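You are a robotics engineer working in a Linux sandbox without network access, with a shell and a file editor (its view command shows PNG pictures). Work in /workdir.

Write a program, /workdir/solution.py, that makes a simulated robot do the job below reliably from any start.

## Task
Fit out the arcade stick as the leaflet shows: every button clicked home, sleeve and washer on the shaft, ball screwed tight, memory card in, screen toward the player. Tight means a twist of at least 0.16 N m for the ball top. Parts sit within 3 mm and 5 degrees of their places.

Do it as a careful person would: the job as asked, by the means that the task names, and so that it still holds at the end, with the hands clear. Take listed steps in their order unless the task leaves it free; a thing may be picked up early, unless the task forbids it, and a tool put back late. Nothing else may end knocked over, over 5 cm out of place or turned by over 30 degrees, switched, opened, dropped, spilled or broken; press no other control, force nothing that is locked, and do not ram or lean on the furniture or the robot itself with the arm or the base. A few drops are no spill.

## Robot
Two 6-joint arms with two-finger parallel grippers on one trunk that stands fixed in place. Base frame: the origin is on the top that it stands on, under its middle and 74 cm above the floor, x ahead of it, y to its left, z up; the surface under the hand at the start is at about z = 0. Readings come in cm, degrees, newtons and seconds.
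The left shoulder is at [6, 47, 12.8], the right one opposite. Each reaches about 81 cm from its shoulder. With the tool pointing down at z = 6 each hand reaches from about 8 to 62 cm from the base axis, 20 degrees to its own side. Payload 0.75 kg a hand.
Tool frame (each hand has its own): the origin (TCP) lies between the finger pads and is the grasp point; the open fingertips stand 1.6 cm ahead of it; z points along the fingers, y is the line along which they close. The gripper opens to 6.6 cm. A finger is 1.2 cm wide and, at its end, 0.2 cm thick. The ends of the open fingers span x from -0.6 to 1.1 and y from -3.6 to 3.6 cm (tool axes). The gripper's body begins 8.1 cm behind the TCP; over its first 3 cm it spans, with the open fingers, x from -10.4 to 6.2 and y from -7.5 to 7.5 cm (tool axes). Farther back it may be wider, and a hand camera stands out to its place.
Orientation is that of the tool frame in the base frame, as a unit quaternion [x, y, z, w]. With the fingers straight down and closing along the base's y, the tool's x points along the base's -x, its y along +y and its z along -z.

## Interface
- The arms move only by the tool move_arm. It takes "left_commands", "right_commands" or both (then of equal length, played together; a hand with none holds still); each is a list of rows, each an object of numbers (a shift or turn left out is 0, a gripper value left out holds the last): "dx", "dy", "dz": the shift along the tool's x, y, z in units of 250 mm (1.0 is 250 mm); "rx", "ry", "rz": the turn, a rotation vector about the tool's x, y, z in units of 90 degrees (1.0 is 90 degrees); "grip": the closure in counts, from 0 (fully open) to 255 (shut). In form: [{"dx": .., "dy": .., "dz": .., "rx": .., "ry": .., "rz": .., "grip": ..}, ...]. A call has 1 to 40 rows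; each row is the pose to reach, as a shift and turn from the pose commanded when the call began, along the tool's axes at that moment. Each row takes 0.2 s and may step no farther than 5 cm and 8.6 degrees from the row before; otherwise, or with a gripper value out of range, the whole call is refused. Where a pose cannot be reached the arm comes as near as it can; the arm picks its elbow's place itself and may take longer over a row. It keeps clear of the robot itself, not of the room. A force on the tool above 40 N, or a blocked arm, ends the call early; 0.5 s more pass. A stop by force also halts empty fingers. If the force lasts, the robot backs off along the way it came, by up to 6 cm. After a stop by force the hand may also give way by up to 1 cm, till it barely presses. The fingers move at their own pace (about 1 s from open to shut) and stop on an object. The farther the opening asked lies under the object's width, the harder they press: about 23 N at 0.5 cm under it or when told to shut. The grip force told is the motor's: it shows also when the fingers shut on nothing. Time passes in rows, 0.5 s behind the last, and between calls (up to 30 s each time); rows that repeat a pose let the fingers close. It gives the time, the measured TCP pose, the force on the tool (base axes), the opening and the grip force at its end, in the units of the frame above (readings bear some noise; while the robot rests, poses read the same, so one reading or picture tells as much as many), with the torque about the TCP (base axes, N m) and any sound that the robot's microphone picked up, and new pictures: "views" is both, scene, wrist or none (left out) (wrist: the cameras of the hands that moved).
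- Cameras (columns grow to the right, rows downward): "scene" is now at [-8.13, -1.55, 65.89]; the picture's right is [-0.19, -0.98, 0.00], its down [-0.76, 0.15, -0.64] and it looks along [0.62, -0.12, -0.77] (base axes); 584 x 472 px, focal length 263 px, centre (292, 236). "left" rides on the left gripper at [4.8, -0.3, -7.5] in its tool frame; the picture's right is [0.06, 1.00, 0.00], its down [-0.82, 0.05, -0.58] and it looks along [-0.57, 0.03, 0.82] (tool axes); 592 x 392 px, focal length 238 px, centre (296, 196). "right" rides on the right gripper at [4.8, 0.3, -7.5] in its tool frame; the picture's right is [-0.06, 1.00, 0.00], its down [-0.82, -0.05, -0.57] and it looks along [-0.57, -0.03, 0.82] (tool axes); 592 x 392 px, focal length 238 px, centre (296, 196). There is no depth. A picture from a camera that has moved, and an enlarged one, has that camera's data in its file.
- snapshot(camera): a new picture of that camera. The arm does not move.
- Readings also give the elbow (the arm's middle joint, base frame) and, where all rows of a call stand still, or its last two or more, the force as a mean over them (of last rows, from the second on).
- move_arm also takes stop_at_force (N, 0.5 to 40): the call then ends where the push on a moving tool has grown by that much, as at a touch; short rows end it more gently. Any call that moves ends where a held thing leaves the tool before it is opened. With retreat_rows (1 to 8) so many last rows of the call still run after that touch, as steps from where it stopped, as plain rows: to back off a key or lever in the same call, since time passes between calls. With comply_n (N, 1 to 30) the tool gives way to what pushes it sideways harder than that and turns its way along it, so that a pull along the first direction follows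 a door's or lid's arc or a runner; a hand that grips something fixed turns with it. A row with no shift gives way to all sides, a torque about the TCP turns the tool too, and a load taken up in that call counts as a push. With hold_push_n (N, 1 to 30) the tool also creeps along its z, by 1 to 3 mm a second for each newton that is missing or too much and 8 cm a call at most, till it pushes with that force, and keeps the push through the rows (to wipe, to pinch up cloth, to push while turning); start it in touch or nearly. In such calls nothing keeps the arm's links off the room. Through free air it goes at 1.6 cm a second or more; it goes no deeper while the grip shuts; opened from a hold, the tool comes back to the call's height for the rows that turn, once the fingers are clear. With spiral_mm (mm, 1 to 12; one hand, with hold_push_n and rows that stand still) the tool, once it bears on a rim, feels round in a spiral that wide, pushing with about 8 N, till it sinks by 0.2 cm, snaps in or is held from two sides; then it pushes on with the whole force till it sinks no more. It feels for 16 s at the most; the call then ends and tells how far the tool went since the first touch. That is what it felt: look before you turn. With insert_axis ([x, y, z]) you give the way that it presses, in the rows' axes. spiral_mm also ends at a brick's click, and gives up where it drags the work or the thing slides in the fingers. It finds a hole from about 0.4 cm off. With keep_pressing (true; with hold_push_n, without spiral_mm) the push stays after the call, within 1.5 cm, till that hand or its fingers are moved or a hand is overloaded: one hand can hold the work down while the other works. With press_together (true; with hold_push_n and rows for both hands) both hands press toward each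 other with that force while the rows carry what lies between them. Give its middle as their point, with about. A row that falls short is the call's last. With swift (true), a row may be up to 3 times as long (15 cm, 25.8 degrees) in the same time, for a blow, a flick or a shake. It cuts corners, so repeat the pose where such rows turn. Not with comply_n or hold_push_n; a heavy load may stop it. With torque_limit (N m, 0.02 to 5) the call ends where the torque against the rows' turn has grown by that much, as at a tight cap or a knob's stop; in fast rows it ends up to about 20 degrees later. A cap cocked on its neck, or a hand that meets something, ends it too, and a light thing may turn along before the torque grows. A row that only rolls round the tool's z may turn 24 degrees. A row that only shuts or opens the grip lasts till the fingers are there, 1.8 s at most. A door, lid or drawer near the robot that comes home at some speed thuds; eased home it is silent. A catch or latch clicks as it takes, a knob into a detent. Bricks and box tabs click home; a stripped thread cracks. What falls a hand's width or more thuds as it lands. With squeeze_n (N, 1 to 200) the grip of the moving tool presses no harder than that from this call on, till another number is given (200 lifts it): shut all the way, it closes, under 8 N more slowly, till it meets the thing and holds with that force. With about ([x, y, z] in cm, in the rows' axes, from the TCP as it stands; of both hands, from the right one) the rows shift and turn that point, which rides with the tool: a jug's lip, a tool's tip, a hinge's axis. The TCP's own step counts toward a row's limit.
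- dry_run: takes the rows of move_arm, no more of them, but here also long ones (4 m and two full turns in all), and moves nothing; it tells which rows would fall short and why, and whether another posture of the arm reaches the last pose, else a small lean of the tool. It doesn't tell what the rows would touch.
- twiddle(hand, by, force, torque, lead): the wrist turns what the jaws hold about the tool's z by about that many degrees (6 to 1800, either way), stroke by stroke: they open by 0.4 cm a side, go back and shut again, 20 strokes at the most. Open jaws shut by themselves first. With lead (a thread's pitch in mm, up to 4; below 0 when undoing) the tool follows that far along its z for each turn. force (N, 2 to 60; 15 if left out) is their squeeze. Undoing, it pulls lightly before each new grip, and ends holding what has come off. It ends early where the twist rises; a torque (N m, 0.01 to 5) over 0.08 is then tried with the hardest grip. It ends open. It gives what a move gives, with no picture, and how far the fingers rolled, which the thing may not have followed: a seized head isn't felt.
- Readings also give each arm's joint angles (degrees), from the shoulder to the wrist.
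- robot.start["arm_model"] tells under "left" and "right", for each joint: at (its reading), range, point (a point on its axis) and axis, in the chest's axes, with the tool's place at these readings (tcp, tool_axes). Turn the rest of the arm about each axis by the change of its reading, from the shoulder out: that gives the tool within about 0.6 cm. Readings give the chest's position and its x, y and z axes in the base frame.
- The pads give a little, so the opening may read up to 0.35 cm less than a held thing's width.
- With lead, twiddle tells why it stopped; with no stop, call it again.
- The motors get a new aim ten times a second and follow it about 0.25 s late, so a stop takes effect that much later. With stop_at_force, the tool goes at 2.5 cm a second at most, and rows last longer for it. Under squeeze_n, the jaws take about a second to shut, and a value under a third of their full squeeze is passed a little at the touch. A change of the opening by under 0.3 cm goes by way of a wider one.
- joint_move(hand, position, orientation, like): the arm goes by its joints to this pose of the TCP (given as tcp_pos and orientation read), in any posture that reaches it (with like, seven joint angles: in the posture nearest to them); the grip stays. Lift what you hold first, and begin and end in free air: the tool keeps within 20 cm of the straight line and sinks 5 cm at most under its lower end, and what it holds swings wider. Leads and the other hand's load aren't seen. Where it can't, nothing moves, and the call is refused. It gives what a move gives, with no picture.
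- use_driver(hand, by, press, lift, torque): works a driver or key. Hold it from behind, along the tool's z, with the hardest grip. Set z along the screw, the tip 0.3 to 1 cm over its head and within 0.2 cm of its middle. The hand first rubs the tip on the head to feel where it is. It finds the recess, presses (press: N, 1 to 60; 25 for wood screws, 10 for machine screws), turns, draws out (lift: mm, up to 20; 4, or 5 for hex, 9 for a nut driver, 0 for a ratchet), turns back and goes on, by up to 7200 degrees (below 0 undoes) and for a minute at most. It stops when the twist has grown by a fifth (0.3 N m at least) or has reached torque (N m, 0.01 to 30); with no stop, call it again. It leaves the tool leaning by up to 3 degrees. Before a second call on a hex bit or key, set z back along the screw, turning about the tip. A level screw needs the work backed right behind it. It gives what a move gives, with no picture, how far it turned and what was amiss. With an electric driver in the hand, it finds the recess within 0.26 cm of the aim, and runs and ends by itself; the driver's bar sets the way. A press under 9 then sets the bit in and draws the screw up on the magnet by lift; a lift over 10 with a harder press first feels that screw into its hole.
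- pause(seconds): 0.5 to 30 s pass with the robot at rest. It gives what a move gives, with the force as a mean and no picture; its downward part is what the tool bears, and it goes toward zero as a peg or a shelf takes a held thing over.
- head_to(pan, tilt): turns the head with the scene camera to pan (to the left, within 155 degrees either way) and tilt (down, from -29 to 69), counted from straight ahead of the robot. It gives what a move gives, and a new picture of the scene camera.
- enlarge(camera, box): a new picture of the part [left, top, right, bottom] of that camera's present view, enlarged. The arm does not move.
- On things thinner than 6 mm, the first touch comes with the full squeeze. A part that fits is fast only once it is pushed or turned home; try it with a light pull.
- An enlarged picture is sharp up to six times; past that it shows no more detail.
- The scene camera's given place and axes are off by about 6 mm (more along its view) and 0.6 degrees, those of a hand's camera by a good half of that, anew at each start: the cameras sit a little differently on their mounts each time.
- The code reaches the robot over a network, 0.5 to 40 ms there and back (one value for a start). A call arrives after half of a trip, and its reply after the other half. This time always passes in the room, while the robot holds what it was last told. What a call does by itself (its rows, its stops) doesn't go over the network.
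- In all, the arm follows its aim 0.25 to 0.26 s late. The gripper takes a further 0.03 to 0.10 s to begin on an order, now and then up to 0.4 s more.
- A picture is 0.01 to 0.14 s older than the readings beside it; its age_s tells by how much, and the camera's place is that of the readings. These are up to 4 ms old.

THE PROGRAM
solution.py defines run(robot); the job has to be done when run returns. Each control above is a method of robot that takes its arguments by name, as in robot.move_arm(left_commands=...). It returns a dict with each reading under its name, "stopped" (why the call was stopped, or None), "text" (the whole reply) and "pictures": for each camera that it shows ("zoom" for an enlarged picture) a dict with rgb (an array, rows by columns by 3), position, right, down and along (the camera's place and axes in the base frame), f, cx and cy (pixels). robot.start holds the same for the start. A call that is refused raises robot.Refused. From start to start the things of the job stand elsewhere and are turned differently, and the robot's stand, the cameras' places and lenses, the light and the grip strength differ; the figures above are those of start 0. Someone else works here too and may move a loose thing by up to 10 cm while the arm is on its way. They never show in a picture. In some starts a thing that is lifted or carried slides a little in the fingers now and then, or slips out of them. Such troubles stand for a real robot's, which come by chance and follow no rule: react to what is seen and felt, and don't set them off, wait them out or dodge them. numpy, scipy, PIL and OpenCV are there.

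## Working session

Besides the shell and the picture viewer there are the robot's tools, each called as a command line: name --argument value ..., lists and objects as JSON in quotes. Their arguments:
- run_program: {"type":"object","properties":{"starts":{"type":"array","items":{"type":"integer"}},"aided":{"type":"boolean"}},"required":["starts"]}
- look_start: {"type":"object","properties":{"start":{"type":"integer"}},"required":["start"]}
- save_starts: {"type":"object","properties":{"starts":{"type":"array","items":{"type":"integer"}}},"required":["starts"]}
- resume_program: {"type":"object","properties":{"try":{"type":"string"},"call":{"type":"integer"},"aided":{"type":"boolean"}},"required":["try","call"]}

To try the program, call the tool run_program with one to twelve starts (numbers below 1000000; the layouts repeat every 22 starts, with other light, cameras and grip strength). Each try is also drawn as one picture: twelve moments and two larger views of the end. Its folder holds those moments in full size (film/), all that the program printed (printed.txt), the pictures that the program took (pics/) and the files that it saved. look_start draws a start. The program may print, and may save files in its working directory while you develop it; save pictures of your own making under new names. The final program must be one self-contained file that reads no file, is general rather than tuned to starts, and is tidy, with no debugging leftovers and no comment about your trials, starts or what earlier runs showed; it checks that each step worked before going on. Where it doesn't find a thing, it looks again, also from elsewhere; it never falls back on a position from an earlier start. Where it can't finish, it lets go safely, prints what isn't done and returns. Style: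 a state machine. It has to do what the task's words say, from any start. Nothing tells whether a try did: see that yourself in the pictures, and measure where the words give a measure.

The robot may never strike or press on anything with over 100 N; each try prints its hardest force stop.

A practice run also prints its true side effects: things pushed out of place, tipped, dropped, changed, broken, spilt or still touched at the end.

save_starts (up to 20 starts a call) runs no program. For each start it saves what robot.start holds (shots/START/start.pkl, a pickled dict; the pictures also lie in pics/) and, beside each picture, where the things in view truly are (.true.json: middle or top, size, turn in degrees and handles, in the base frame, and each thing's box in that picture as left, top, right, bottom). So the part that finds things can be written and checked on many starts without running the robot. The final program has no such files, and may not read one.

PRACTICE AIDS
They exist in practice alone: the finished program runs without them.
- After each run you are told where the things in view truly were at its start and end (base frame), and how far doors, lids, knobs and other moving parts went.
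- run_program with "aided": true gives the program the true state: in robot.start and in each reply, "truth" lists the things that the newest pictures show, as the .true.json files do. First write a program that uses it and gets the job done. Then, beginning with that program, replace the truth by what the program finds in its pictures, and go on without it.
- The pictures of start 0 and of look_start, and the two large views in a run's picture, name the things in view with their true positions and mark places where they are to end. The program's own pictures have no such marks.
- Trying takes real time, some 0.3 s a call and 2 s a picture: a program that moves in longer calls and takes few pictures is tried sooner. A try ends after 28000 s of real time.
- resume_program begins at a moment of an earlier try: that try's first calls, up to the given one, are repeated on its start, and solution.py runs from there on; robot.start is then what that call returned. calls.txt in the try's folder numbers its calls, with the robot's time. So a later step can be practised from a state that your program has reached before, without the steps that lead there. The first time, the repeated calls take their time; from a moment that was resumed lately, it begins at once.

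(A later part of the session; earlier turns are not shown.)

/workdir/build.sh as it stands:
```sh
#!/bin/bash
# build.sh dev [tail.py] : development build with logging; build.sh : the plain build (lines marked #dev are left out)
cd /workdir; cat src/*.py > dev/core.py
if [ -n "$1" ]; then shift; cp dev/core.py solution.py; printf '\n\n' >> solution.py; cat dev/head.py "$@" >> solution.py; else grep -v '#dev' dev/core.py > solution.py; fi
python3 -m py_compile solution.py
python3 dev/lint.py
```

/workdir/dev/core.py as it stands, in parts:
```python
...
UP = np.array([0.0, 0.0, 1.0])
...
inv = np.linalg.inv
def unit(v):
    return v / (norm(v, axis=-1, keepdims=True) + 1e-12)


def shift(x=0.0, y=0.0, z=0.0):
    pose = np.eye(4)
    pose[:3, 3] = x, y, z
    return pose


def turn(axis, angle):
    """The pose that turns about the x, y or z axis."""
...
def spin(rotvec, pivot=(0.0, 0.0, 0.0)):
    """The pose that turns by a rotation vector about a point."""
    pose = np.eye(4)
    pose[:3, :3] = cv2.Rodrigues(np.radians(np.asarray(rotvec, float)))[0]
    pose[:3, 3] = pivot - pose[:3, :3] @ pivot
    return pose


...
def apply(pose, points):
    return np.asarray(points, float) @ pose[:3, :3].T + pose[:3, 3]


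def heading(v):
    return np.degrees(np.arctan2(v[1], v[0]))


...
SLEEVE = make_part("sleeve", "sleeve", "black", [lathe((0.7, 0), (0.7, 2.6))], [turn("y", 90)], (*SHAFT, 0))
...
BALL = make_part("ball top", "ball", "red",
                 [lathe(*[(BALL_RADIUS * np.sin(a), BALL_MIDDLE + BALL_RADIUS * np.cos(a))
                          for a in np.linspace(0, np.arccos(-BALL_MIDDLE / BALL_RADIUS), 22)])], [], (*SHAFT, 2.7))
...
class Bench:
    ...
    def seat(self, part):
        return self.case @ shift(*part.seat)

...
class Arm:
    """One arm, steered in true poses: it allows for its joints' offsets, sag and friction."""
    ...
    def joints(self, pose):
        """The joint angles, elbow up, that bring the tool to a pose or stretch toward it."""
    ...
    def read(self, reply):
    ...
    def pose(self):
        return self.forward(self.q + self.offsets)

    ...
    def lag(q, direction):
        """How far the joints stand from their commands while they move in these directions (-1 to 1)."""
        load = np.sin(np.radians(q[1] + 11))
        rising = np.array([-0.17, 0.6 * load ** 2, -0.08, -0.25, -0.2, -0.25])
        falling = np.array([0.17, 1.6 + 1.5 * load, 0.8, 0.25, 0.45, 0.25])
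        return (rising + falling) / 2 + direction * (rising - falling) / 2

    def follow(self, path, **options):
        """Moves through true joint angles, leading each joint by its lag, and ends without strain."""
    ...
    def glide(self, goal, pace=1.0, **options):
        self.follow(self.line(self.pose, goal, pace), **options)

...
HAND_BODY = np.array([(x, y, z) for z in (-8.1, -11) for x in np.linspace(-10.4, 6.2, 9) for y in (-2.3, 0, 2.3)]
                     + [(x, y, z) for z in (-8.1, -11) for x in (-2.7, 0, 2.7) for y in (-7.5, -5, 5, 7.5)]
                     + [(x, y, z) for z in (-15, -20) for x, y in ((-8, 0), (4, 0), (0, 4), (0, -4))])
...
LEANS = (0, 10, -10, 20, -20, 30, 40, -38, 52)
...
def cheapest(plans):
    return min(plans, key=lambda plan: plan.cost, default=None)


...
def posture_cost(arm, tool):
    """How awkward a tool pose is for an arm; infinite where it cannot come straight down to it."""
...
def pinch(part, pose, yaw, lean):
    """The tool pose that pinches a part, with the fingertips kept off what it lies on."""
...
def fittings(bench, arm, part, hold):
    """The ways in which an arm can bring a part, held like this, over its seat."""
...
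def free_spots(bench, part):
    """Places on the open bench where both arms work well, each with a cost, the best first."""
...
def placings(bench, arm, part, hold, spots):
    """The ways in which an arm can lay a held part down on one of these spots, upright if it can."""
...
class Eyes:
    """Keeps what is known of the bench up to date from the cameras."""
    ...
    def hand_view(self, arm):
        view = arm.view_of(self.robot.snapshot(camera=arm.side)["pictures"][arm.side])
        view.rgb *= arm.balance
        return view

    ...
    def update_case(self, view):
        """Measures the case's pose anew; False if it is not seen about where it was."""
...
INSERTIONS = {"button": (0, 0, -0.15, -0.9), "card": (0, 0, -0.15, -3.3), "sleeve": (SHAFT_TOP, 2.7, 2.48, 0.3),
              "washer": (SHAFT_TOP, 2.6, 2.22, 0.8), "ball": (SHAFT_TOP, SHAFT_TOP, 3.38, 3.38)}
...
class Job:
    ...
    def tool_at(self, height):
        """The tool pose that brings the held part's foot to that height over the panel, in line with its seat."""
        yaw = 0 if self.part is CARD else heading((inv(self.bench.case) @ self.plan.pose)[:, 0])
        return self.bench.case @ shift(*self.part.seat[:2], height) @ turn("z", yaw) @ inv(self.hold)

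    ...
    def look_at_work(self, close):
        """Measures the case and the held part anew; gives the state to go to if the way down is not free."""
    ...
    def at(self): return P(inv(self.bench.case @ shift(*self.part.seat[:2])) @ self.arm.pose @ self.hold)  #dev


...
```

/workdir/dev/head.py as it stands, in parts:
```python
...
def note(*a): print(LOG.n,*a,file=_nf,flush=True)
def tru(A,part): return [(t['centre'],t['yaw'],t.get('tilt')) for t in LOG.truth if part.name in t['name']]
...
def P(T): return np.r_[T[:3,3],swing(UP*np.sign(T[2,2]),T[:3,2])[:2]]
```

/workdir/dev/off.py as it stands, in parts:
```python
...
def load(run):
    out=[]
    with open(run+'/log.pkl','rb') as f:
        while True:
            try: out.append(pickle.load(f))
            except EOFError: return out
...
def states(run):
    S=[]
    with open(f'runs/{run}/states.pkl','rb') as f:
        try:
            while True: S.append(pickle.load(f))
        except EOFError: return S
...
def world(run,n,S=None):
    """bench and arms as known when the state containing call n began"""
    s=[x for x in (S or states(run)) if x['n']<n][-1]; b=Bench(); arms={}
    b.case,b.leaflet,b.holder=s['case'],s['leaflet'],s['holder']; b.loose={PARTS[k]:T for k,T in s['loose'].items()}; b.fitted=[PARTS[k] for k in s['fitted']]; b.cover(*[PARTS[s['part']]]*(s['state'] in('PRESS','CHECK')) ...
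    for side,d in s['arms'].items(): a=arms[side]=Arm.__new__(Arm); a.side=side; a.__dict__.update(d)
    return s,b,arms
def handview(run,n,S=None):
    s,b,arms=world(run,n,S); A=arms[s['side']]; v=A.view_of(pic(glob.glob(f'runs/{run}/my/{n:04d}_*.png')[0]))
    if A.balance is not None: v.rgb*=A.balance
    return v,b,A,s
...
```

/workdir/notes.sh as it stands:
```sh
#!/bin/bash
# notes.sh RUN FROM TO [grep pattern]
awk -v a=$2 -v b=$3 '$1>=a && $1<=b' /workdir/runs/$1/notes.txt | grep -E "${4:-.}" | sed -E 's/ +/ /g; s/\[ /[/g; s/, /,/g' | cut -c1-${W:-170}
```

View /tmp/m1.png

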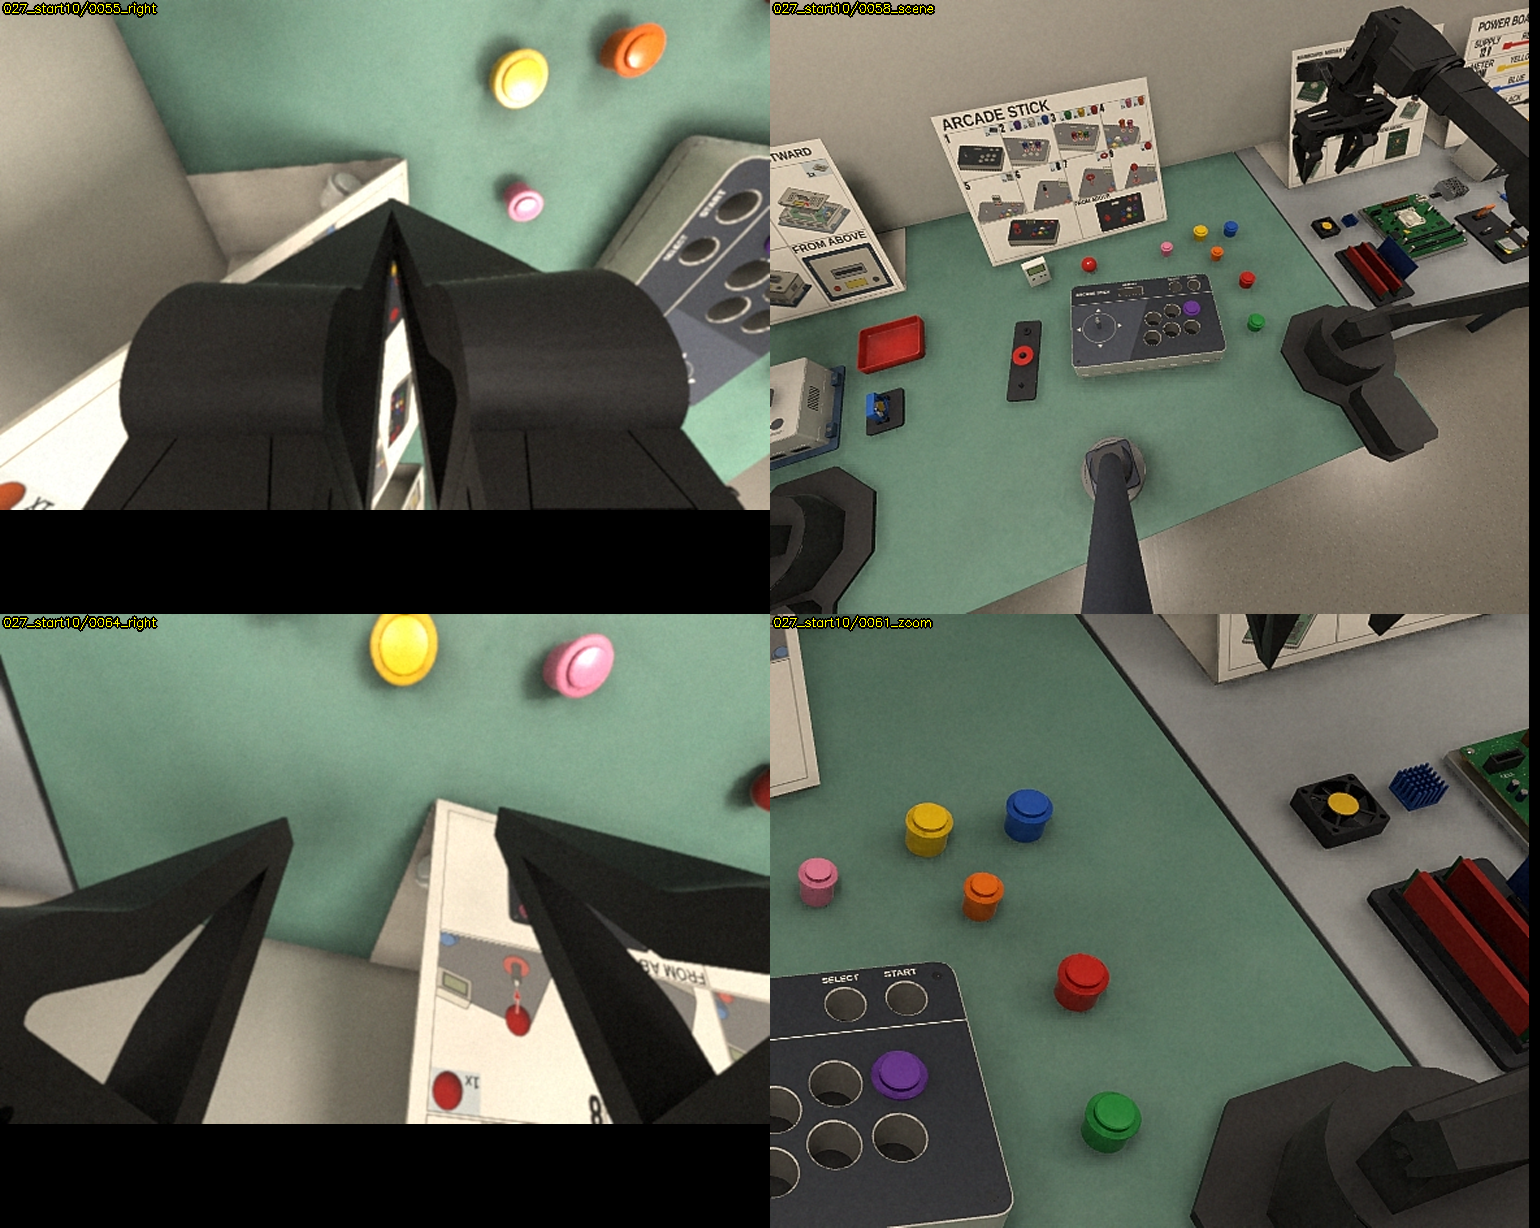

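```bash
cd /workdir && ./notes.sh 027_start6 310 330 "choose|locate|grip|held|over_seat|check" | head -14; echo; ./notes.sh 027_start9 311 400 "choose|grip|held|put|down" | head -40
```

```text
314 over_seat [0.06 0.01 0.25 0.08 -0.05] 0.91
314 check 0.2516500528918484 [([38.1,-15.0,5.0],-89.0,0)]
316 over_seat [0.05 -0.13 0.07 -0.84 -0.39] 0.62
316 check 0.0674832880624312 [([38.1,-15.0,5.0],-89.0,0)]
316 choose 22.2 right 5.3 [19.04 -17.76 0.89 17.01 -10.52]
318 locate True 0.98 0.47 [20.08 -16.21 -0.97 76.42 -47.52] [([19.3,-18.5,1.3],-38.0,0)]
320 locate False 0 0.97 [18.8 -18.34 2.42 -0.02 -0.02] [([19.3,-18.5,1.3],-38.0,0)]
324 gripped [0.01 0.06 0.02 -0.2 -0.18] 1.27 1.41 hold [-0.19 -0.02 -0.59 -0.24 19.93]
326 held [-0.45 -0.05 -0.56 -0.2 21.14] 0.83 1.27
328 held [-0.5 -0.05 -0.52 -0.03 22.42] 0.73 1.27

311 choose 18.1 right 1.5 [8.56 7.73 1.89 2.96 9.55]
324 gripped [-0.02 0.15 0.28 0.43 -0.11] 1.2 1.4 hold [-1.79 -0.15 1.06 0.01 79.98]
326 held [-2.1 -0.03 1.64 3.31 73.69] 0.67 1.2
329 held [-1.83 0. 0.99 1.34 79.19] 0.73 1.2
331 down 1.18 0.01 [2.7 -0.1 -0.2]
332 down 0.89 0.0 [-1.2 0.1 -0.6]
333 down 0.59 -0.02 [-0.9 0.7 -0.3]
334 down 0.3 0.13 [-2.4 0.1 -1.3]
335 down 0.0 0.4 [-0.7 0.4 8.6]
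335 put [45.53 -47.92 0.32 -3.95 89.26] [-1. -0.04 -0.01]
337 choose 16.3 right 0.0 [43.88 -47.99 1.34 0. -0. ]
345 gripped [0.04 0.15 0.15 -0.08 0.27] 1.2 1.4 hold [-1.61 -0.14 1.19 0.1 89.72]
347 held [-1.66 -0.02 1.01 -0.1 87.34] 0.8 1.2
349 held [-1.65 -0.01 1. 0.19 87.95] 0.75 1.2
351 down 1.16 0.07 [-1.5 0.2 0.2]
352 down 0.87 -0.03 [-0.2 -0.7 -1.4]
353 down 0.58 0.06 [-0.8 0.2 -1.3]
354 down 0.29 0.18 [-2.6 -0.2 3.6]
355 down 0.0 0.43 [-0.6 -0.1 8.2]
355 put [45.54 -47.97 0.35 0.3 89.36] [-1. 0. -0.01]
357 choose 16.3 right 0.0 [43.89 -47.96 1.37 -0. -0. ]
367 gripped [0.06 0.14 0.15 0.24 0.25] 1.2 1.4 hold [-1.59 -0.14 1.19 0.15 89.74]
369 held [-1.59 -0.05 1.05 -1.1 88.61] 0.81 1.2
371 held [-1.58 -0.05 1.05 -1.21 89.56] 0.84 1.2
373 down 1.14 0.02 [0.6 -0.3 -1.3]
374 down 0.86 0.01 [1.8 0. -0.5]
375 down 0.57 0.08 [-1. 0.6 -1.1]
376 down 0.29 0.15 [-1.1 0.2 0.1]
377 down 0.0 0.42 [-3.8 -0.9 8.5]
377 put [45.48 -47.91 0.33 0.98 89.48] [-1. 0.01 -0.01]
379 choose 16.3 right 0.0 [43.83 -47.9 1.36 -0. -0. ]
387 gripped [0.15 0.14 0.11 0.14 0.49] 1.2 1.41 hold [-1.51 -0.15 1.15 -0.33 89.51]
389 held [-1.54 -0.02 1.02 -0.08 89.28] 0.83 1.2
391 held [-1.53 -0. 1.02 0.58 89.88] 0.77 1.2
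393 down 1.13 0.08 [0. -0.8 -1. ]
394 down 0.85 0.02 [-1.5 0.2 -0.5]
395 down 0.57 0.06 [0.1 -0.8 -0.2]
396 down 0.28 0.23 [-2. -0.5 4.5]
397 down 0.0 0.49 [0.8 0.7 9.5]
397 put [45.55 -47.91 0.41 -0.28 89.46] [-1. -0. -0.01]
```

```bash
cd /workdir && cat > /tmp/a.py <<'E'
from off import *
s,b,arms=world('027_start9',358); A=arms['right']; part=SLEEVE; print(P(b.loose[part]))
spots=free_spots(b,part)
for yaw in (0,180):
  for lean in LEANS:
    t=pinch(part,b.loose[part],heading(b.loose[part][:,2])+yaw,lean); print(yaw,lean,round(posture_cost(A,t),1),A.joints(t).round(),apply(t,HAND_BODY)[:,2].min().round(1),end=' ')
    h=inv(t)@b.loose[part]; f=cheapest(fittings(b,A,part,h)); p=cheapest(placings(b,A,part,h,spots)); print(f and round(f.cost,1),p and (round(p.cost,1),round(p.pose[2,2],1)))
print(json.dumps(load('runs/027_start9')[0][3]['arm_model']['right']['range']))
E
./py /tmp/a.py
```

```text
[ 45.54 -47.97   0.35   0.3   89.36]
0 0 inf [ -1.  16. 113.  -0.  51. 179.] 9.5 None (np.float64(11.3), np.float64(-0.0))
0 10 inf [ -1.  22. 104.  -0.  65. 179.] 8.4 None (np.float64(11.6), np.float64(0.0))
0 -10 inf [ -2.  11. 121.   0.  38. 178.] 7.6 None (np.float64(11.6), np.float64(0.0))
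0 20 inf [ -1.  28.  95.  -0.  77. 179.] 7.1 None (np.float64(12.0), np.float64(-0.0))
0 -20 inf [ -2.   7. 129.   1.  24. 177.] 5.4 None (np.float64(11.9), np.float64(0.0))
0 30 inf [ -1.  35.  86.  -0.  90. 179.] 5.5 None (np.float64(12.9), np.float64(0.0))
0 40 inf [ -1.  42.  77.  -1. 101. 179.] 3.8 None (np.float64(13.6), np.float64(-0.0))
0 -38 inf [ -2.   5. 142. 167.   5.  11.] 1.2 None (np.float64(2.8), np.float64(1.0))
0 52 inf [ -1.  51.  66.  -1. 115. 179.] 1.6 None (np.float64(14.0), np.float64(0.0))
180 0 0.0 [ -1.  17. 111.   0.  52.  -1.] 9.5 None (np.float64(11.3), np.float64(0.0))
180 10 0.7 [ -2.  11. 120.   0.  39.  -2.] 8.4 None (np.float64(11.6), np.float64(-0.0))
180 -10 0.7 [ -1.  22. 103.  -0.  65.  -1.] 7.6 None (np.float64(11.6), np.float64(-0.0))
180 20 1.4 [ -2.   7. 128.   1.  24.  -3.] 7.1 None (np.float64(11.9), np.float64(0.0))
180 -20 1.3 [-1. 29. 94. -0. 78. -1.] 5.4 None (np.float64(11.9), np.float64(0.0))
180 30 inf [ -2.   5. 136.   5.   9.  -7.] 5.5 None (np.float64(12.8), np.float64(-0.0))
180 40 inf [  -2.    5.  143.  171.    8. -172.] 3.8 None (np.float64(13.5), np.float64(0.0))
180 -38 2.5 [-1. 41. 77. -1. 99. -1.] 1.2 None (np.float64(12.5), np.float64(0.0))
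180 52 inf [  -2.    8.  150.  177.   30. -178.] 1.6 3.5 (np.float64(1.3), np.float64(1.0))
[[-175.0, 175.0], [-104.0, 70.0], [0.0, 0.0], [2.0, 178.0], [-175.0, 175.0], [-105.0, 126.0], [-175.0, 175.0]]
```

```bash
cd /workdir && W=130 ./notes.sh 027_start0 392 470 "choose|grip|held|aimed|lowered|circled|down" | head -50
```

```text
392 choose 1.4 right 1.3 [25.75 -2.44 2.95 0. -0. ]
400 gripped [0.07 0.09 0.13 0.32 -0.13] 3.71 3.8 hold [0.38 0.02 1.28 0.05 0.35]
402 held [0.46 0.01 1.26 -0.47 1.47] 0.98 3.71
404 held [0.46 0.02 1.27 -0.2 0.53] 0.98 3.71
407 held [0.46 0.02 1.28 -0.11 -0.13] 0.97 3.71
408 aimed [-0.1 -0.04 3.09 -0.22 0.06]
409 lowered [-0.14 -0.07 2.54 0.24 -0.29] [-1.8 -1. 5.6] [([35.4,-17.6,8.0],-46.0,1)]
410 circled 0.08 [-0.16 -0.13 2.54 -0.52 0.6 ] [-0.1 -0.7 5.3] [([35.4,-17.6,8.0],-46.0,1)]
411 circled 0.14 [-0.12 -0.16 2.54 -0.83 0.39] [0. 1.1 5.2] [([35.4,-17.5,8.0],-46.0,1)]
412 circled 0.2 [-0.12 -0.1 2.55 -0.54 0.76] [0.5 0.2 3.7] [([35.4,-17.6,8.0],-46.0,1)]
415 held [0.46 0.02 1.28 -0.26 0.53] 0.97 3.71
416 aimed [-0.06 -0.03 3.06 0.02 0.12]
417 lowered [-0.04 -0.03 2.54 0.57 -0.3 ] [-0.6 -0.5 3.3] [([35.3,-17.7,8.0],-46.0,1)]
418 circled 0.08 [-0.17 -0.15 2.57 -0.76 0.59] [-0.6 -0.6 4.2] [([35.4,-17.6,8.0],-46.0,1)]
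419 circled 0.14 [-0.09 -0.04 2.58 -0.63 0.77] [1.1 0.8 2.9] [([35.4,-17.7,8.0],-46.0,1)]
420 circled 0.2 [-0.12 -0.16 2.54 -0.91 0.41] [0.9 0.6 4.7] [([35.4,-17.5,8.0],-46.0,1)]
423 held [0.47 0.02 1.27 -0.45 1.63] 0.97 3.71
429 aimed [-0.08 -0.06 3.06 -0.38 0.09]
430 lowered [-0.09 -0.07 2.56 0.26 -0.4 ] [-2.6 -3.1 5.6] [([35.3,-17.6,8.0],-46.0,1)]
431 circled 0.08 [-0.18 -0.15 2.57 -0.52 0.65] [-2.4 -2.2 5.2] [([35.4,-17.6,8.0],-46.0,1)]
432 circled 0.14 [-0.15 -0.13 2.56 -0.75 0.54] [-0.5 0.3 5.6] [([35.4,-17.6,8.0],-46.0,1)]
433 circled 0.2 [-0.19 -0.13 2.56 -0.53 0.81] [-1.1 1.3 9.9] [([35.4,-17.6,8.0],-46.0,1)]
436 held [0.47 0.02 1.26 -0.6 2.73] 0.95 3.71
441 aimed [-0.1 -0.03 3.01 -0.03 -0.15]
442 lowered [-0.03 -0.01 2.54 0.36 -0.59] [-2.5 -2.3 3.4] [([35.3,-17.7,8.0],-45.0,1)]
443 circled 0.08 [-0.2 -0.12 2.56 -0.7 0.67] [-2.2 -1.6 5.9] [([35.4,-17.6,8.0],-45.0,1)]
444 circled 0.14 [-0.2 -0.11 2.56 -0.61 0.75] [0.7 0. 6.3] [([35.4,-17.6,8.0],-46.0,1)]
445 circled 0.2 [-0.19 -0.12 2.55 -0.74 0.41] [-1.4 -0.7 7.4] [([35.4,-17.6,8.0],-46.0,1)]
448 held [0.47 0.02 1.25 -0.75 3.57] 0.95 3.71
449 aimed [-0.06 -0.04 2.98 -0.1 0.03]
450 lowered [-0.07 -0.1 2.56 0.1 -0.27] [-2.1 -1.2 4.1] [([35.3,-17.6,8.0],-46.0,1)]
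451 circled 0.08 [-0.21 -0.18 2.32 -0.48 0.48] [0.5 2. 8.2] [([35.5,-17.5,7.9],-45.0,6)]
452 circled 0.14 [-0.05 -0.07 2.35 -0.55 0.39] [0.8 0.7 1.7] [([35.3,-17.6,8.0],-45.0,6)]
453 circled 0.2 [-0.13 -0.08 2.36 -0.57 0.55] [-0.9 -0.5 2. ] [([35.4,-17.6,8.0],-45.0,5)]
455 held [0.46 0.03 1.13 -4.33 7.2 ] 0.97 3.67
457 down 1.07 0.12 [-1. -0.4 6.1]
458 down 0.8 0.37 [-4.6 -0.7 7.5]
460 choose 0.3 right 0.0 [44.38 -47.97 1.96 0. -0. ]
470 gripped [0.15 -0.03 0.02 -0.08 -0.24] 3.6 3.8 hold [0.41 0.03 1.61 -0.08 0.24]
```

```bash
cd /workdir && W=150 ./notes.sh 027_start0 540 730 "lowered|pulled|stroke|twist|over_seat" | sed -E 's/(\.[0-9]{3})[0-9]+/\1/g' | head -60
```

```text
553 lowered [0.08 0.02 3.32 0.57 -0.79] [-2.1 -1.3 -5. ] [([35.2,-17.7,10.3],70.0,0)]
554 first stroke [-0.15 0.19 3.1 1.74 0.3 ] [1.1 -2.1 0.2] [([35.2,-17.7,10.2],-38.0,0)]
556 pulled [-0.05 0.06 3.22 1.87 -0.35] [0.3 -1.2 -12.7] [([35.1,-17.8,10.4],-38.0,0)]
558 free twist 0.020
559 over_seat [0.04 0.02 0.58 -0.01 -0.01] 0.92
563 stroke True 0.021 [-4.1 -4.4 1. ] [([35.1,-18.4,10.2],104.0,0)]
565 free twist 0.011
566 over_seat [0.02 0.01 0.5 0.06 -0.03] 0.95
569 stroke False -0.068 [-0.3 3.5 0. ] [([35.2,-18.3,10.2],52.0,0)]
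571 free twist 0.032
572 over_seat [-0.01 -0.05 0.4 -0.03 0.01] 0.95
591 twists [0.03 0.06 0.03 0.03 -0.01 0.08 0.03 0.05 0.03 0.06 0.03 0.07 0.04 0.07 0.03 0.02] [([35.2,-18.3,10.2],8.0,0)]
593 free twist 0.010
594 over_seat [0.04 0.01 0.44 0.04 0.04] 0.92
597 stroke False -0.069 [0.1 0.4 -0.5] [([35.3,-18.0,10.1],-53.0,0)]
599 free twist 0.098
600 over_seat [-0.02 -0.07 0.33 -0.01 -0.02] 0.86
619 twists [0.02 0. 0.02 0.06 0.04 0.06 0.03 0.03 0.05 0.07 0.06 0.05 0.02 0.06 0.01 0.02] [([35.3,-18.0,10.1],-97.0,0)]
621 free twist 0.040
622 over_seat [0.03 0.01 0.43 0.03 -0. ] 0.95
625 stroke True 0.041 [-2.4 -2.4 -1.4] [([35.3,-18.0,10.0],-31.0,0)]
627 free twist 0.011
628 over_seat [0.03 0.01 0.34 0.01 0.01] 0.97
631 stroke False -0.077 [2.4 0.9 -0.8] [([35.4,-17.8,10.0],-95.0,0)]
633 free twist 0.040
634 over_seat [-0.02 -0.06 0.22 0.01 0.02] 0.94
653 twists [0.01 0.01 0.03 0.02 0.03 0.02 0.02 0.04 0.04 0.02 0.07 0.05 0.04 0.05 0.06 0.08] [([35.4,-17.8,10.0],-135.0,0)]
655 free twist -0.001
656 over_seat [0.02 0.01 0.33 -0.04 0. ] 0.98
660 stroke False -0.086 [2.5 1.6 0.4] [([35.5,-17.4,10.0],-172.0,0)]
662 free twist 0.105
663 over_seat [-0.02 -0.06 0.2 -0.01 0.02] 0.91
682 twists [0.06 0.05 0.04 0.05 0.04 0.06 0.01 0.08 0.01 0.06 0.07 0.09 0.09 0.06 0.09 0.11] [([35.5,-17.4,10.0],120.0,0)]
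684 free twist 0.010
685 over_seat [0.03 0.01 0.3 0.01 -0.02] 0.95
688 stroke True 0.061 [2.5 0.8 -0.9] [([35.5,-17.4,9.9],-178.0,0)]
690 free twist 0.008
691 over_seat [0.02 0.01 0.22 0.01 -0.02] 0.97
694 stroke True 0.052 [0.2 -2.3 -1.1] [([35.5,-17.3,9.8],-114.0,0)]
696 free twist -0.031
697 over_seat [0.03 0. 0.13 0.02 -0.01] 0.97
700 stroke True 0.050 [0.5 -0.7 -2.8] [([35.6,-17.2,9.7],-46.0,0)]
702 free twist -0.001
703 over_seat [0.02 0.01 0.05 0.01 0.02] 0.97
706 stroke False -0.119 [-2.7 -0.8 0.7] [([35.6,-17.1,9.7],69.0,0)]
708 free twist -0.010
709 over_seat [-0.03 -0.02 -0.09 0.05 -0. ] 0.91
717 twists [0.2 0.29 0.3 0.29 0.32 0.52] [([35.6,-17.1,9.7],57.0,0)]
721 over_seat [-0.03 -0. -0.14 -0.01 0.02] 0.83
```

```bash
cd /workdir && cat > /tmp/a.py <<'E'
from off import *
core.note=lambda *a:0
for run in ('027_start0','027_start2'):
  S=states(run); L={n:r for n,_,_,r in load('runs/'+run)}
  for s in [s for s in S if s['state']=='SCREW'][:6]:
    n=s['n']+3; v,b,A,s=handview(run,n,S); A.sounds=''; E=Eyes(None,b); E.update_case(v); c=apply(b.seat(BALL),[0,0,1.9]); out=[]
    for k in range(n-1,n+5):
        if 'right_tcp_pos' in L[k]: A.read(L[k]); out.append(f"{apply(inv(A.pose),c)[:2]} w{A.opening:.1f}")
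        if k>n and A.q[5]>-120: break
    print(run[4:],n,' | '.join(out),A.force)
E
./py /tmp/a.py | sed 's/  */ /g'; W=130 ./notes.sh 027_start29 500 525 "choose|carry|held|aimed|lowered|circled|down|!!"; ./notes.sh 027_start0 0 20 calib
```

```text
start0 559 [-0.5 0.38] w4.7 | [-0.22 -0.13] w4.7 | [-0.12 0.02] w4.7 | [-0.14 -0.11] w3.4 | [ 0.11 -0.09] w3.4 [-4.1 -4.4 1. ]
start0 566 [-0.11 -0.14] w4.7 | [-0.25 0.03] w4.7 | [-0.32 -0.12] w3.5 | [-0.81 0.04] w3.3 [-0.3 3.5 0. ]
start0 594 [-0.55 0.03] w4.7 | [-0.25 -0.04] w4.7 | [-0.36 -0.11] w3.4 | [-0.99 0.27] w3.0 [ 0.1 0.4 -0.5]
start0 622 [-0.45 0.02] w4.7 | [-0.13 -0.06] w4.7 | [-0.23 -0.08] w3.4 | [-0.01 -0.1 ] w3.4 [-2.4 -2.4 -1.4]
start0 628 [-0.29 -0.09] w4.7 | [-0.18 0.04] w4.7 | [-0.39 -0.07] w3.5 | [-0.77 0.16] w3.2 [ 2.4 0.9 -0.8]
start0 656 [-0.55 0.17] w4.8 | [-0.31 0.18] w4.8 | [-0.28 0.23] w4.8 | [-0.43 -0.08] w3.5 | [-1.08 0.28] w2.9 [2.5 1.6 0.4]
start2 403 [0.25 0.38] w4.7 | [0.06 0.17] w4.7 | [0.02 0.17] w3.5 | [-0.09 0.11] w3.4 [1.5 0.9 0.2]
start2 409 [-0.02 0.16] w4.6 | [-0.1 0.1] w4.6 | [-0.12 0.14] w3.4 | [-0.22 0.09] w3.4 [-0.5 1.1 -0.5]
start2 415 [-0.07 0.27] w4.7 | [-0.05 0.08] w4.7 | [-0.08 0.1 ] w3.6 | [-0.2 0.16] w3.4 [-1.5 0.7 2.1]
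start2 421 [-0.09 0.22] w4.7 | [-0.02 0.2 ] w4.7 | [-0.01 0.19] w3.5 | [-0.18 0.11] w3.4 [0.5 1.2 0.2]
start2 427 [-0.09 0.18] w4.8 | [0.11 0.08] w4.8 | [0.11 0.08] w3.6 | [-0.03 0.09] w3.3 [-0.9 -1.4 0. ]
start2 433 [0.03 0.07] w4.7 | [0.04 0.08] w3.6 | [-0.06 0.08] w3.4 [0.6 0.4 0.6]
501 choose 5.0 left 0.0 [36.17 13.38 1.38 -0. -0. ]
511 held [0.06 0.03 2. 0.08 -0.23] 0.66 3.24
511 carry 4.4 [26.78 -4.31 10.03 -0. 0.23] [-67.88 44.81 44.95 -0.21 90.33 -80.72]
513 held [0.11 0.02 1.9 0.08 -0.23] 0.81 3.24
516 held [0.11 0.01 1.9 0.08 -0.23] 0.88 3.24
518 aimed [0.05 0. 3.92 -0.12 0.06]
519 !! blocked stopped in row 5 (left hand): the force on the tool passed its limit at 40 N (the readings are from after the stop)
521 held [0.11 0.02 1.98 0.08 -0.23] 0.78 3.24
522 carry 4.7 [26.16 -4.63 9.97 0.08 0.19] [-68.62 45.09 44.56 -0.15 90.5 -81.73]
524 held [0.12 0.01 1.91 0.08 -0.23] 0.78 3.24
13 calib right [-0.6 0.49 -0.16 0.41 2.07 -0.09 -0.07 0.01 -0. 1. 0.36 -0.06 0.01 -0.05] mount [4.81 0.76 -7.75] res [0.01 0.02 0.02]
```

```bash
cd /workdir && cat > dev/lag2.py <<'E'
from off import *
def calls(run,side):
    S=states(run); A=world(run,10**6,S)[2][side]; A.sounds=''; cmd=None; out=[]
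    for n,name,kw,r in load('runs/'+run):
        if side+'_tcp_pos' not in r: continue
        q0=A.q; A.read(r)
        if name=='joint_move' and kw['hand']==side:
            cmd=shift(*kw['position']); cmd[:3,:3]=Rotation.from_quat(kw['orientation']).as_matrix()
        elif name=='move_arm' and side+'_commands' in kw and cmd is not None:
            Ps=[cmd@shift(25*w['dx'],25*w['dy'],25*w['dz'])@spin([90*w['rx'],90*w['ry'],90*w['rz']]) for w in kw[side+'_commands']]
            C=np.array([A.joints(p) for p in [cmd]+Ps]); cmd=A.reading if r['stopped'] else Ps[-1]
            st=[s for s in S if s['n']<n][-1]
            out.append(dict(n=n,C=C,q0=q0,q=A.q,state=st['state'],part=st['part'],f=A.force,t=r['clock']))
    return out
if __name__=='__main__':
  for run in sys.argv[2:]:
    D=[]
    for c in calls(run,sys.argv[1]):
        C=c['C']
        if len(C)<5 or c['state'] not in('GRASP','CARRY','CALIBRATE','EXAMINE') or abs(C[-2]-C[-3]).max()>1e-3 or abs(C[-1]-C[-2]).max()<1e-3: continue
        goal=C[-1]+Arm.lag(C[-1],0); goal=C[-1]+Arm.lag(goal,0); d=(C[-2]-C[-1])/(Arm.lag(goal,0)-Arm.lag(goal,1)); D.append((c['q']-goal,d))
    if not D: continue
    e,d=np.array(D).transpose(1,0,2)
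    mad=lambda x:np.median(abs(x-np.median(x)))*1.5
    print(run,len(e),'up',np.array([np.median(e[d[:,j]>.9,j]) for j in range(5)]),'dn',np.array([np.median(e[d[:,j]<-.9,j]) for j in range(5)]),'sd',np.array([(mad(e[d[:,j]>.9,j])+mad(e[d[:,j]<-.9,j]))/2 for j in range(5)]))
E
./py dev/lag2.py right 027_start{0,2,4,6,8,9,29} 024_start{1,3,5,7}; ./py dev/lag2.py left 027_start{4,8,29}
```

```text
027_start0 88 up [-0.04  0.06 -0.05  0.08 -0.07] dn [-0.04  0.03 -0.15 -0.05 -0.13] sd [0.16 0.16 0.21 0.18 0.19]
027_start2 77 up [-0.02 -0.03  0.06  0.07 -0.04] dn [-0.03 -0.06 -0.19 -0.06 -0.14] sd [0.11 0.16 0.18 0.12 0.18]
027_start4 72 up [-0.   -0.01 -0.04  0.    0.12] dn [-0.07 -0.   -0.18 -0.13 -0.12] sd [0.09 0.14 0.12 0.12 0.15]
027_start6 63 up [ 0.08 -0.04  0.04  0.05 -0.12] dn [-0.02 -0.13  0.01 -0.05 -0.22] sd [0.15 0.16 0.16 0.11 0.23]
027_start8 71 up [-0.07 -0.04 -0.06  0.05 -0.06] dn [-0.09  0.09 -0.06 -0.14 -0.13] sd [0.12 0.17 0.2  0.1  0.18]
027_start9 118 up [ 0.05 -0.07 -0.1   0.12  0.  ] dn [ 0.11  0.05 -0.14 -0.   -0.06] sd [0.13 0.15 0.14 0.15 0.17]
027_start29 67 up [-0.03 -0.05  0.04  0.05 -0.02] dn [-0.03  0.04 -0.09 -0.14 -0.23] sd [0.08 0.19 0.19 0.11 0.19]
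024_start1 79 up [-0.02  0.07 -0.02  0.01 -0.01] dn [-0.01 -0.19 -0.11 -0.09 -0.16] sd [0.09 0.27 0.32 0.12 0.21]
024_start3 87 up [-0.   -0.06  0.01  0.1  -0.06] dn [-0.05 -0.1   0.04 -0.11 -0.28] sd [0.12 0.12 0.17 0.12 0.2 ]
024_start5 87 up [-0.06 -0.01  0.01  0.01 -0.08] dn [-0.03  0.04 -0.09 -0.07 -0.24] sd [0.1  0.15 0.19 0.13 0.14]
024_start7 59 up [-0.06 -0.16  0.08  0.03 -0.13] dn [-0.03  0.08 -0.05 -0.11 -0.23] sd [0.13 0.13 0.18 0.17 0.19]
027_start4 16 up [-0.    0.08 -0.13  0.16  0.04] dn [-0.05  0.14 -0.26 -0.03  0.04] sd [0.1  0.09 0.19 0.11 0.18]
027_start8 17 up [0.02 0.05 0.06 0.14 0.06] dn [-0.04  0.01 -0.23 -0.02 -0.19] sd [0.09 0.14 0.13 0.17 0.19]
027_start29 23 up [-0.03 -0.05  0.17  0.16  0.02] dn [-0.04  0.02 -0.17 -0.03 -0.16] sd [0.13 0.13 0.22 0.09 0.13]
```

```bash
cd /workdir && cat > /tmp/a.py <<'E'
from lag2 import *
for c in calls('027_start29','left'):
    if 514<=c['n']<=532: print(c['n'],c['state'],'q',c['q'][:5],'lag',(c['q']-c['C'][-1])[:5],'f',c['f'],len(c['C']))
    if c['n']==519: print(c['C'][:,:5])
print([r['text'][:600] for n,_,_,r in load('runs/027_start29') if n==519])
E
./py /tmp/a.py | sed 's/  */ /g'; W=130 ./notes.sh 027_start29 524 540 "aimed|lowered|circled|first|pulled"; W=130 ./notes.sh 027_start29 386 440 "aimed|lowered|circled" | head -14
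```

```text
514 INSERT q [-69.97 45.58 42.53 3.64 89.91] lag [-0.04 2.02 1.1 0.01 -0.55] f [-0.2 -1.1 -8.8] 6
517 INSERT q [-69.96 45.59 41.44 3.61 90.42] lag [-0. 1.92 0.1 -0.03 -0.05] f [ 1.8 -5.2 0.8] 7
518 INSERT q [-69.95 45.58 41.5 3.56 90.6 ] lag [ 0.02 1.63 -0.17 -0.06 0.31] f [-1.7 6.3 -2.2] 2
519 INSERT q [-69.83 46.18 41.33 3.25 90.84] lag [ 0.12 1.42 0.19 -0.31 0.36] f [-0.9 -0.3 -0.1] 8
[[-69.96 43.95 41.67 3.61 90.29]
 [-69.95 45.37 41.14 3.56 90.47]
 [-69.95 45.57 41.14 3.56 90.47]
 [-69.95 45.73 41.14 3.56 90.47]
 [-69.95 45.86 41.14 3.56 90.47]
 [-69.95 45.98 41.14 3.56 90.47]
 [-69.95 45.98 41.14 3.56 90.47]
 [-69.95 44.76 41.14 3.56 90.47]]
520 RECOVER q [-70.02 42.34 38.11 3.59 95.82] lag [-0.19 -0.24 1.15 0.35 -0.89] f [ 2.4 -6.1 1.4] 10
523 CARRY q [-69.9 45.92 37.04 3.63 94.48] lag [ 0.06 1.7 0.08 -0.01 0.2 ] f [0.3 0.1 0.3] 8
525 INSERT q [-69.94 45.35 41.95 3.64 90.26] lag [ 0.01 1.82 0.49 -0.02 -0.21] f [ 0. -0.8 -1.7] 6
528 INSERT q [-69.92 46.26 41.17 3.5 90.98] lag [ 0.02 1.78 -0.42 -0.14 0.85] f [-2.8 5.9 -2. ] 8
529 INSERT q [-70. 44.62 44.27 3.75 88.16] lag [-0.04 1.22 0.73 0.14 -0.33] f [ 1.7 -6.3 7.7] 16
530 THREAD q [-70.26 45.13 44.33 3.7 87.66] lag [-0.08 1.94 0.41 -0.06 -0.16] f [ 1.7 -7.4 4.8] 20
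531 THREAD q [-70.27 45.69 43.26 3.74 88.69] lag [-0.01 2.15 0.5 0.05 -0.02] f [ 0. 0.1 -8.3] 6
['clock: 778.1\nleft_tcp_pos: [26.49, -5.49, 10.64]\nleft_orientation: [-0.104, 0.994, -0.007, 0.031]\nleft_force: [-0.9, -0.3, -0.1]\nleft_ft_torque: [-0.09, 0.03, -0.02]\nleft_grip_width: 3.24\nleft_grasp_force: 32.7\nleft_joint angles: [69.8, 46.1, 0.0, 41.4, -3.2, 90.7, 81.7]\nleft_elbow: [14.89, 22.8, 29.3]\nright_tcp_pos: [29.96, -47.03, 25.76]\nright_orientation: [0.001, 1.0, 0.0, -0.003]\nright_force: [0.2, 0.8, 0.1]\nright_ft_torque: [-0.03, 0.02, 0.01]\nright_grip_width: 6.59\nright_grasp_force: 0.1\nright_joint angles: [0.0, -22.2, 0.0, 106.6, 0.0, 95.9, 0.0]\nright_elbow: [0.21, -47.01, 42.81]\nleft ']
527 aimed [0.05 0.06 3.88 0.03 0.01]
528 lowered [0.01 0. 3.4 -0.44 0.75] [-2.8 5.9 -2. ] [([26.9,-4.4,10.3],69.0,0)]
529 circled 0.08 [0.06 0.04 3.37 0.32 -0.41] [1.7 -6.3 7.7] [([26.9,-4.4,10.3],69.0,0)]
530 first stroke [0.16 -0.03 2.84 -0.1 -0.56] [1.7 -7.4 4.8] [([26.9,-4.4,10.2],-38.0,0)]
532 pulled [0.03 0.05 3.33 -0.25 -0.02] [0. 0.1 -8.3] [([26.9,-4.4,10.2],-38.0,0)]
405 aimed [0.06 -0.02 3.01 0.2 -0.31]
406 lowered [0.08 0.02 2.6 0.18 -0.15] [-1.9 6.3 -0.9] [([26.8,-4.4,8.0],-114.0,1)]
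407 circled 0.08 [0.1 0.13 2.3 0.09 -0.65] [2.1 -5.2 0.7] [([26.9,-4.4,7.7],-117.0,28)]
408 circled 0.14 [0.12 0.1 2.24 0.39 -0.44] [0.2 -3.1 1.2] [([26.9,-4.4,7.7],-117.0,28)]
409 circled 0.2 [0.11 0.05 2.23 0.16 -0.55] [1.7 -4.8 4.3] [([26.8,-4.4,7.7],-117.0,28)]
419 aimed [0.06 0.04 2.95 0.29 -0.36]
420 lowered [0.04 0.05 2.39 0.06 0.09] [-2.1 4.5 -2.4] [([26.9,-4.3,7.8],-118.0,28)]
421 circled 0.08 [0.03 0.08 2.46 0.16 -0.55] [-1.3 3.4 -0.6] [([26.9,-4.3,7.8],-117.0,28)]
422 circled 0.14 [0.12 0.08 2.27 0.41 -0.59] [1. -4.5 2.2] [([26.9,-4.4,7.7],-117.0,28)]
423 circled 0.2 [0.05 0.01 2.33 0.07 -0.47] [0.7 -4. 1.4] [([26.8,-4.3,7.7],-117.0,28)]
432 aimed [0.15 -0.04 3.22 -0.33 -0.73]
433 lowered [0.2 -0.04 3.11 -0.42 -0.65] [-1.2 6.2 8.2] [([26.9,-4.7,7.8],-116.0,21)]
434 circled 0.08 [0.18 -0.04 3.09 0.46 -1.25] [-2.7 5.8 5. ] [([26.9,-4.7,7.8],-117.0,24)]
435 circled 0.14 [0.19 -0.03 3.08 0.25 -1.12] [-2.2 4. 8.3] [([27.0,-4.7,7.8],-117.0,25)]
```

```bash
cd /workdir && cat > dev/t11.py <<'E'
def go(j):
    A=j.arm; part=j.part; clear,mouth,entered,free=INSERTIONS[part.kind]
    for k in range(16):
        nudge=apply(turn('z',k*137),[0.08,0,0])
        A.glide(j.tool_at(clear+0.6),0.4); j.look_at_work(True)
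        low=unit((A.pose[:3,1],A.pose[:3,0],-A.pose[:3,1],-A.pose[:3,0])[k%4]*[1,1,0])
        def pose(off,h,tilt):
            T=j.tool_at(mouth+h); return shift(*(nudge+off*low))@spin(tilt*np.cross(UP,low),(T@j.hold)[:3,3])@T
        A.glide(pose(0.22,0.5,10),0.3); A.glide(pose(0.22,-0.25,10),0.15); a=j.at()
        A.follow([A.joints(pose(o,-0.4,10)) for o in np.linspace(0.22,-0.2,8)]); b=j.at()
        A.follow([A.joints(pose(-0.2*s,-0.8+0.4*s,10*s)) for s in np.linspace(1,0,8)]); j.eyes.hand_view(A)
        note('T',('+y','+x','-y','-x')[k%4],'hold',P(j.hold)[3:],a[:3],b[:3],j.at()[:3],A.force,tru(A,part)[0][0][2],tru(A,part)[0][2])
    A.glide(j.tool_at(clear+3))
E
./resume.py 027_start0 405 dev/t11.py
```

```text
call 404 INSERT washer
```

resume_program --try "027_start0" --call 404 --aided true

```text
start 0: the program ran to its end; ended at 759 s after 130 calls; force stops 0; side effects: stick washer is still touched; picture: runs/028_start0/film.png
truly, at the start (base frame, cm): arcade stick case middle [26.4, -18.9, 4.5], turned 179.0 degrees; shaft sleeve middle [36.0, 13.1, 1.3], turned -81.0 degrees; dust washer middle [25.0, -3.0, 1.9], turned -89.0 degrees; memory card middle [33.3, 17.3, 3.3], turned 4.0 degrees; large red button middle [43.9, -41.3, 1.5], turned -6.0 degrees; large yellow button middle [48.3, -21.7, 1.5], turned 59.0 degrees; large green button middle [36.5, -37.3, 1.5], turned -29.0 degrees; large blue button middle [41.8, -3.7, 1.5], turned 20.0 degrees; large white button middle [47.4, -31.8, 1.5], turned -69.0 degrees; large purple button middle [16.5, -38.0, 1.5], turned -53.0 degrees; small orange button middle [37.5, 1.7, 1.5], turned 71.0 degrees; small pink button middle [47.1, -8.2, 1.5], turned -80.0 degrees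; ball top middle [47.7, -1.9, 1.6], turned 18.0 degrees; red scrap tray middle [41.3, 34.0, 1.3], turned -90.0 degrees; new fan middle [28.3, 35.5, 2.8], turned -90.0 degrees; fan holder middle [28.3, 35.5, 0.9], turned -90.0 degrees
truly, at the end (base frame, cm): arcade stick case middle [26.4, -18.9, 4.5], turned 180.0 degrees; shaft sleeve middle [35.2, -17.7, 6.6], turned -81.0 degrees; dust washer middle [35.3, -17.7, 12.1], turned -42.0 degrees; memory card middle [28.6, -25.1, 5.0], turned 180.0 degrees; large red button middle [25.6, -14.3, 4.6], turned 18.0 degrees; large yellow button middle [21.8, -15.5, 4.6], turned 53.0 degrees; large green button middle [18.0, -15.5, 4.6], turned 16.0 degrees; large blue button middle [24.9, -18.3, 4.6], turned 34.0 degrees; large white button middle [21.1, -19.5, 4.6], turned -69.0 degrees; large purple button middle [17.3, -19.5, 4.6], turned -30.0 degrees; small orange button middle [19.5, -25.0, 4.6], turned 75.0 degrees; small pink button middle [15.7, -25.0, 4.6], turned -61.0 degrees; ball top middle [47.7, -1.9, 1.6], turned 18.0 degrees; peg holder middle [25.0, -3.0, 1.2], turned -89.0 degrees; new fan middle [28.3, 35.5, 2.8], turned -90.0 degrees; fan holder middle [28.3, 35.5, 0.9], turned -90.0 degrees
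```

```bash
cd /workdir && ./notes.sh 028_start0 0 999 " T "; ./resume.py 027_start29 403 dev/t11.py
```

```text
9 T +y hold [-0.04 -0.02] [0.04 -0.09 2.65] [-0.01 -0.12 2.49] [0.01 -0.13 2.27] [-3.8 -1.6 4.4] 7.8 30
17 T +x hold [-0.77 29.93] [-0.16 0.11 2.6 ] [-0.15 -0.16 2.54] [-0.2 -0.24 2.56] [-2.1 -0.5 5.1] 8.0 11
25 T -y hold [-1.2 40.8] [-0.36 -0.07 2.54] [-0.04 0.03 2.44] [-0.04 0.07 1.73] [-0.8 0.4 -1.1] 7.2 0
33 T -x hold [-1.22 40.87] [-0.13 -0.41 2.64] [-0.05 -0.13 2.61] [-0.12 -0.3 2.54] [-2.8 -4.5 10.9] 8.0 3
41 T +y hold [-1.57 44.46] [0.11 0.03 2.48] [-0.01 0.07 2.09] [-0.04 0.02 1.68] [-0.2 -0.6 0.4] 7.1 0
49 T +x hold [-1.59 44.46] [-0.27 0.19 2.59] [-0.21 0.01 2.56] [-0.28 -0.15 2.58] [-2.3 -0.9 5.6] 8.0 4
57 T -y hold [-2.32 48.83] [-0.25 -0.11 2.51] [-0.07 -0.04 2.51] [-0.16 -0.19 2.59] [-1.5 -2.6 6.1] 8.0 1
65 T -x hold [-2.3 49.25] [-0.16 -0.33 2.66] [0.07 0.17 2.42] [-0.04 0.08 1.62] [1.4 0. -0.4] 7.0 0
73 T +y hold [-2.3 49.12] [-0.04 -0.1 2.74] [-0.19 -0.21 2.75] [-0.21 -0.26 2.56] [-3.2 -3.6 9.4] 8.0 3
81 T +x hold [-3.43 52.25] [-0.18 0.07 2.63] [-0.16 -0.17 2.51] [-0.2 -0.29 2.61] [-0.8 0.3 6.9] 8.1 11
89 T -y hold [-3.62 62.08] [-0.38 -0.04 2.58] [-0.17 0.01 2.56] [-0.25 -0.05 2.62] [-2.3 -0.3 6.8] 8.0 2
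97 T -x hold [-4.08 62.45] [-0.03 -0.39 2.54] [-0.01 -0.17 2.57] [-0.12 -0.29 2.52] [-3.7 -1.7 8.2] 8.0 1
105 T +y hold [-4.26 63.73] [0.26 0.05 2.56] [-0.02 0.01 2. ] [-0.05 0.01 1.69] [1.5 0.8 -1.5] 7.1 4
113 T +x hold [-4.08 67.91] [-0.21 0.25 3.37] [-0.32 0.22 3.37] [-0.22 -0.06 2.62] [-1.8 -1.5 6.3] 8.0 1
121 T -y hold [-4.06 68.31] [-0.31 -0.14 2.59] [0.06 -0.04 2.52] [0. -0.08 1.9 ] [-0.2 -0.2 -1.8] 7.3 1
129 T -x hold [-4.1 68.34] [-0.13 -0.21 2.69] [-0.09 -0.01 2.61] [-0.17 -0.09 2.54] [0.6 -0.6 7. ] 8.0 0
call 397 INSERT washer
```

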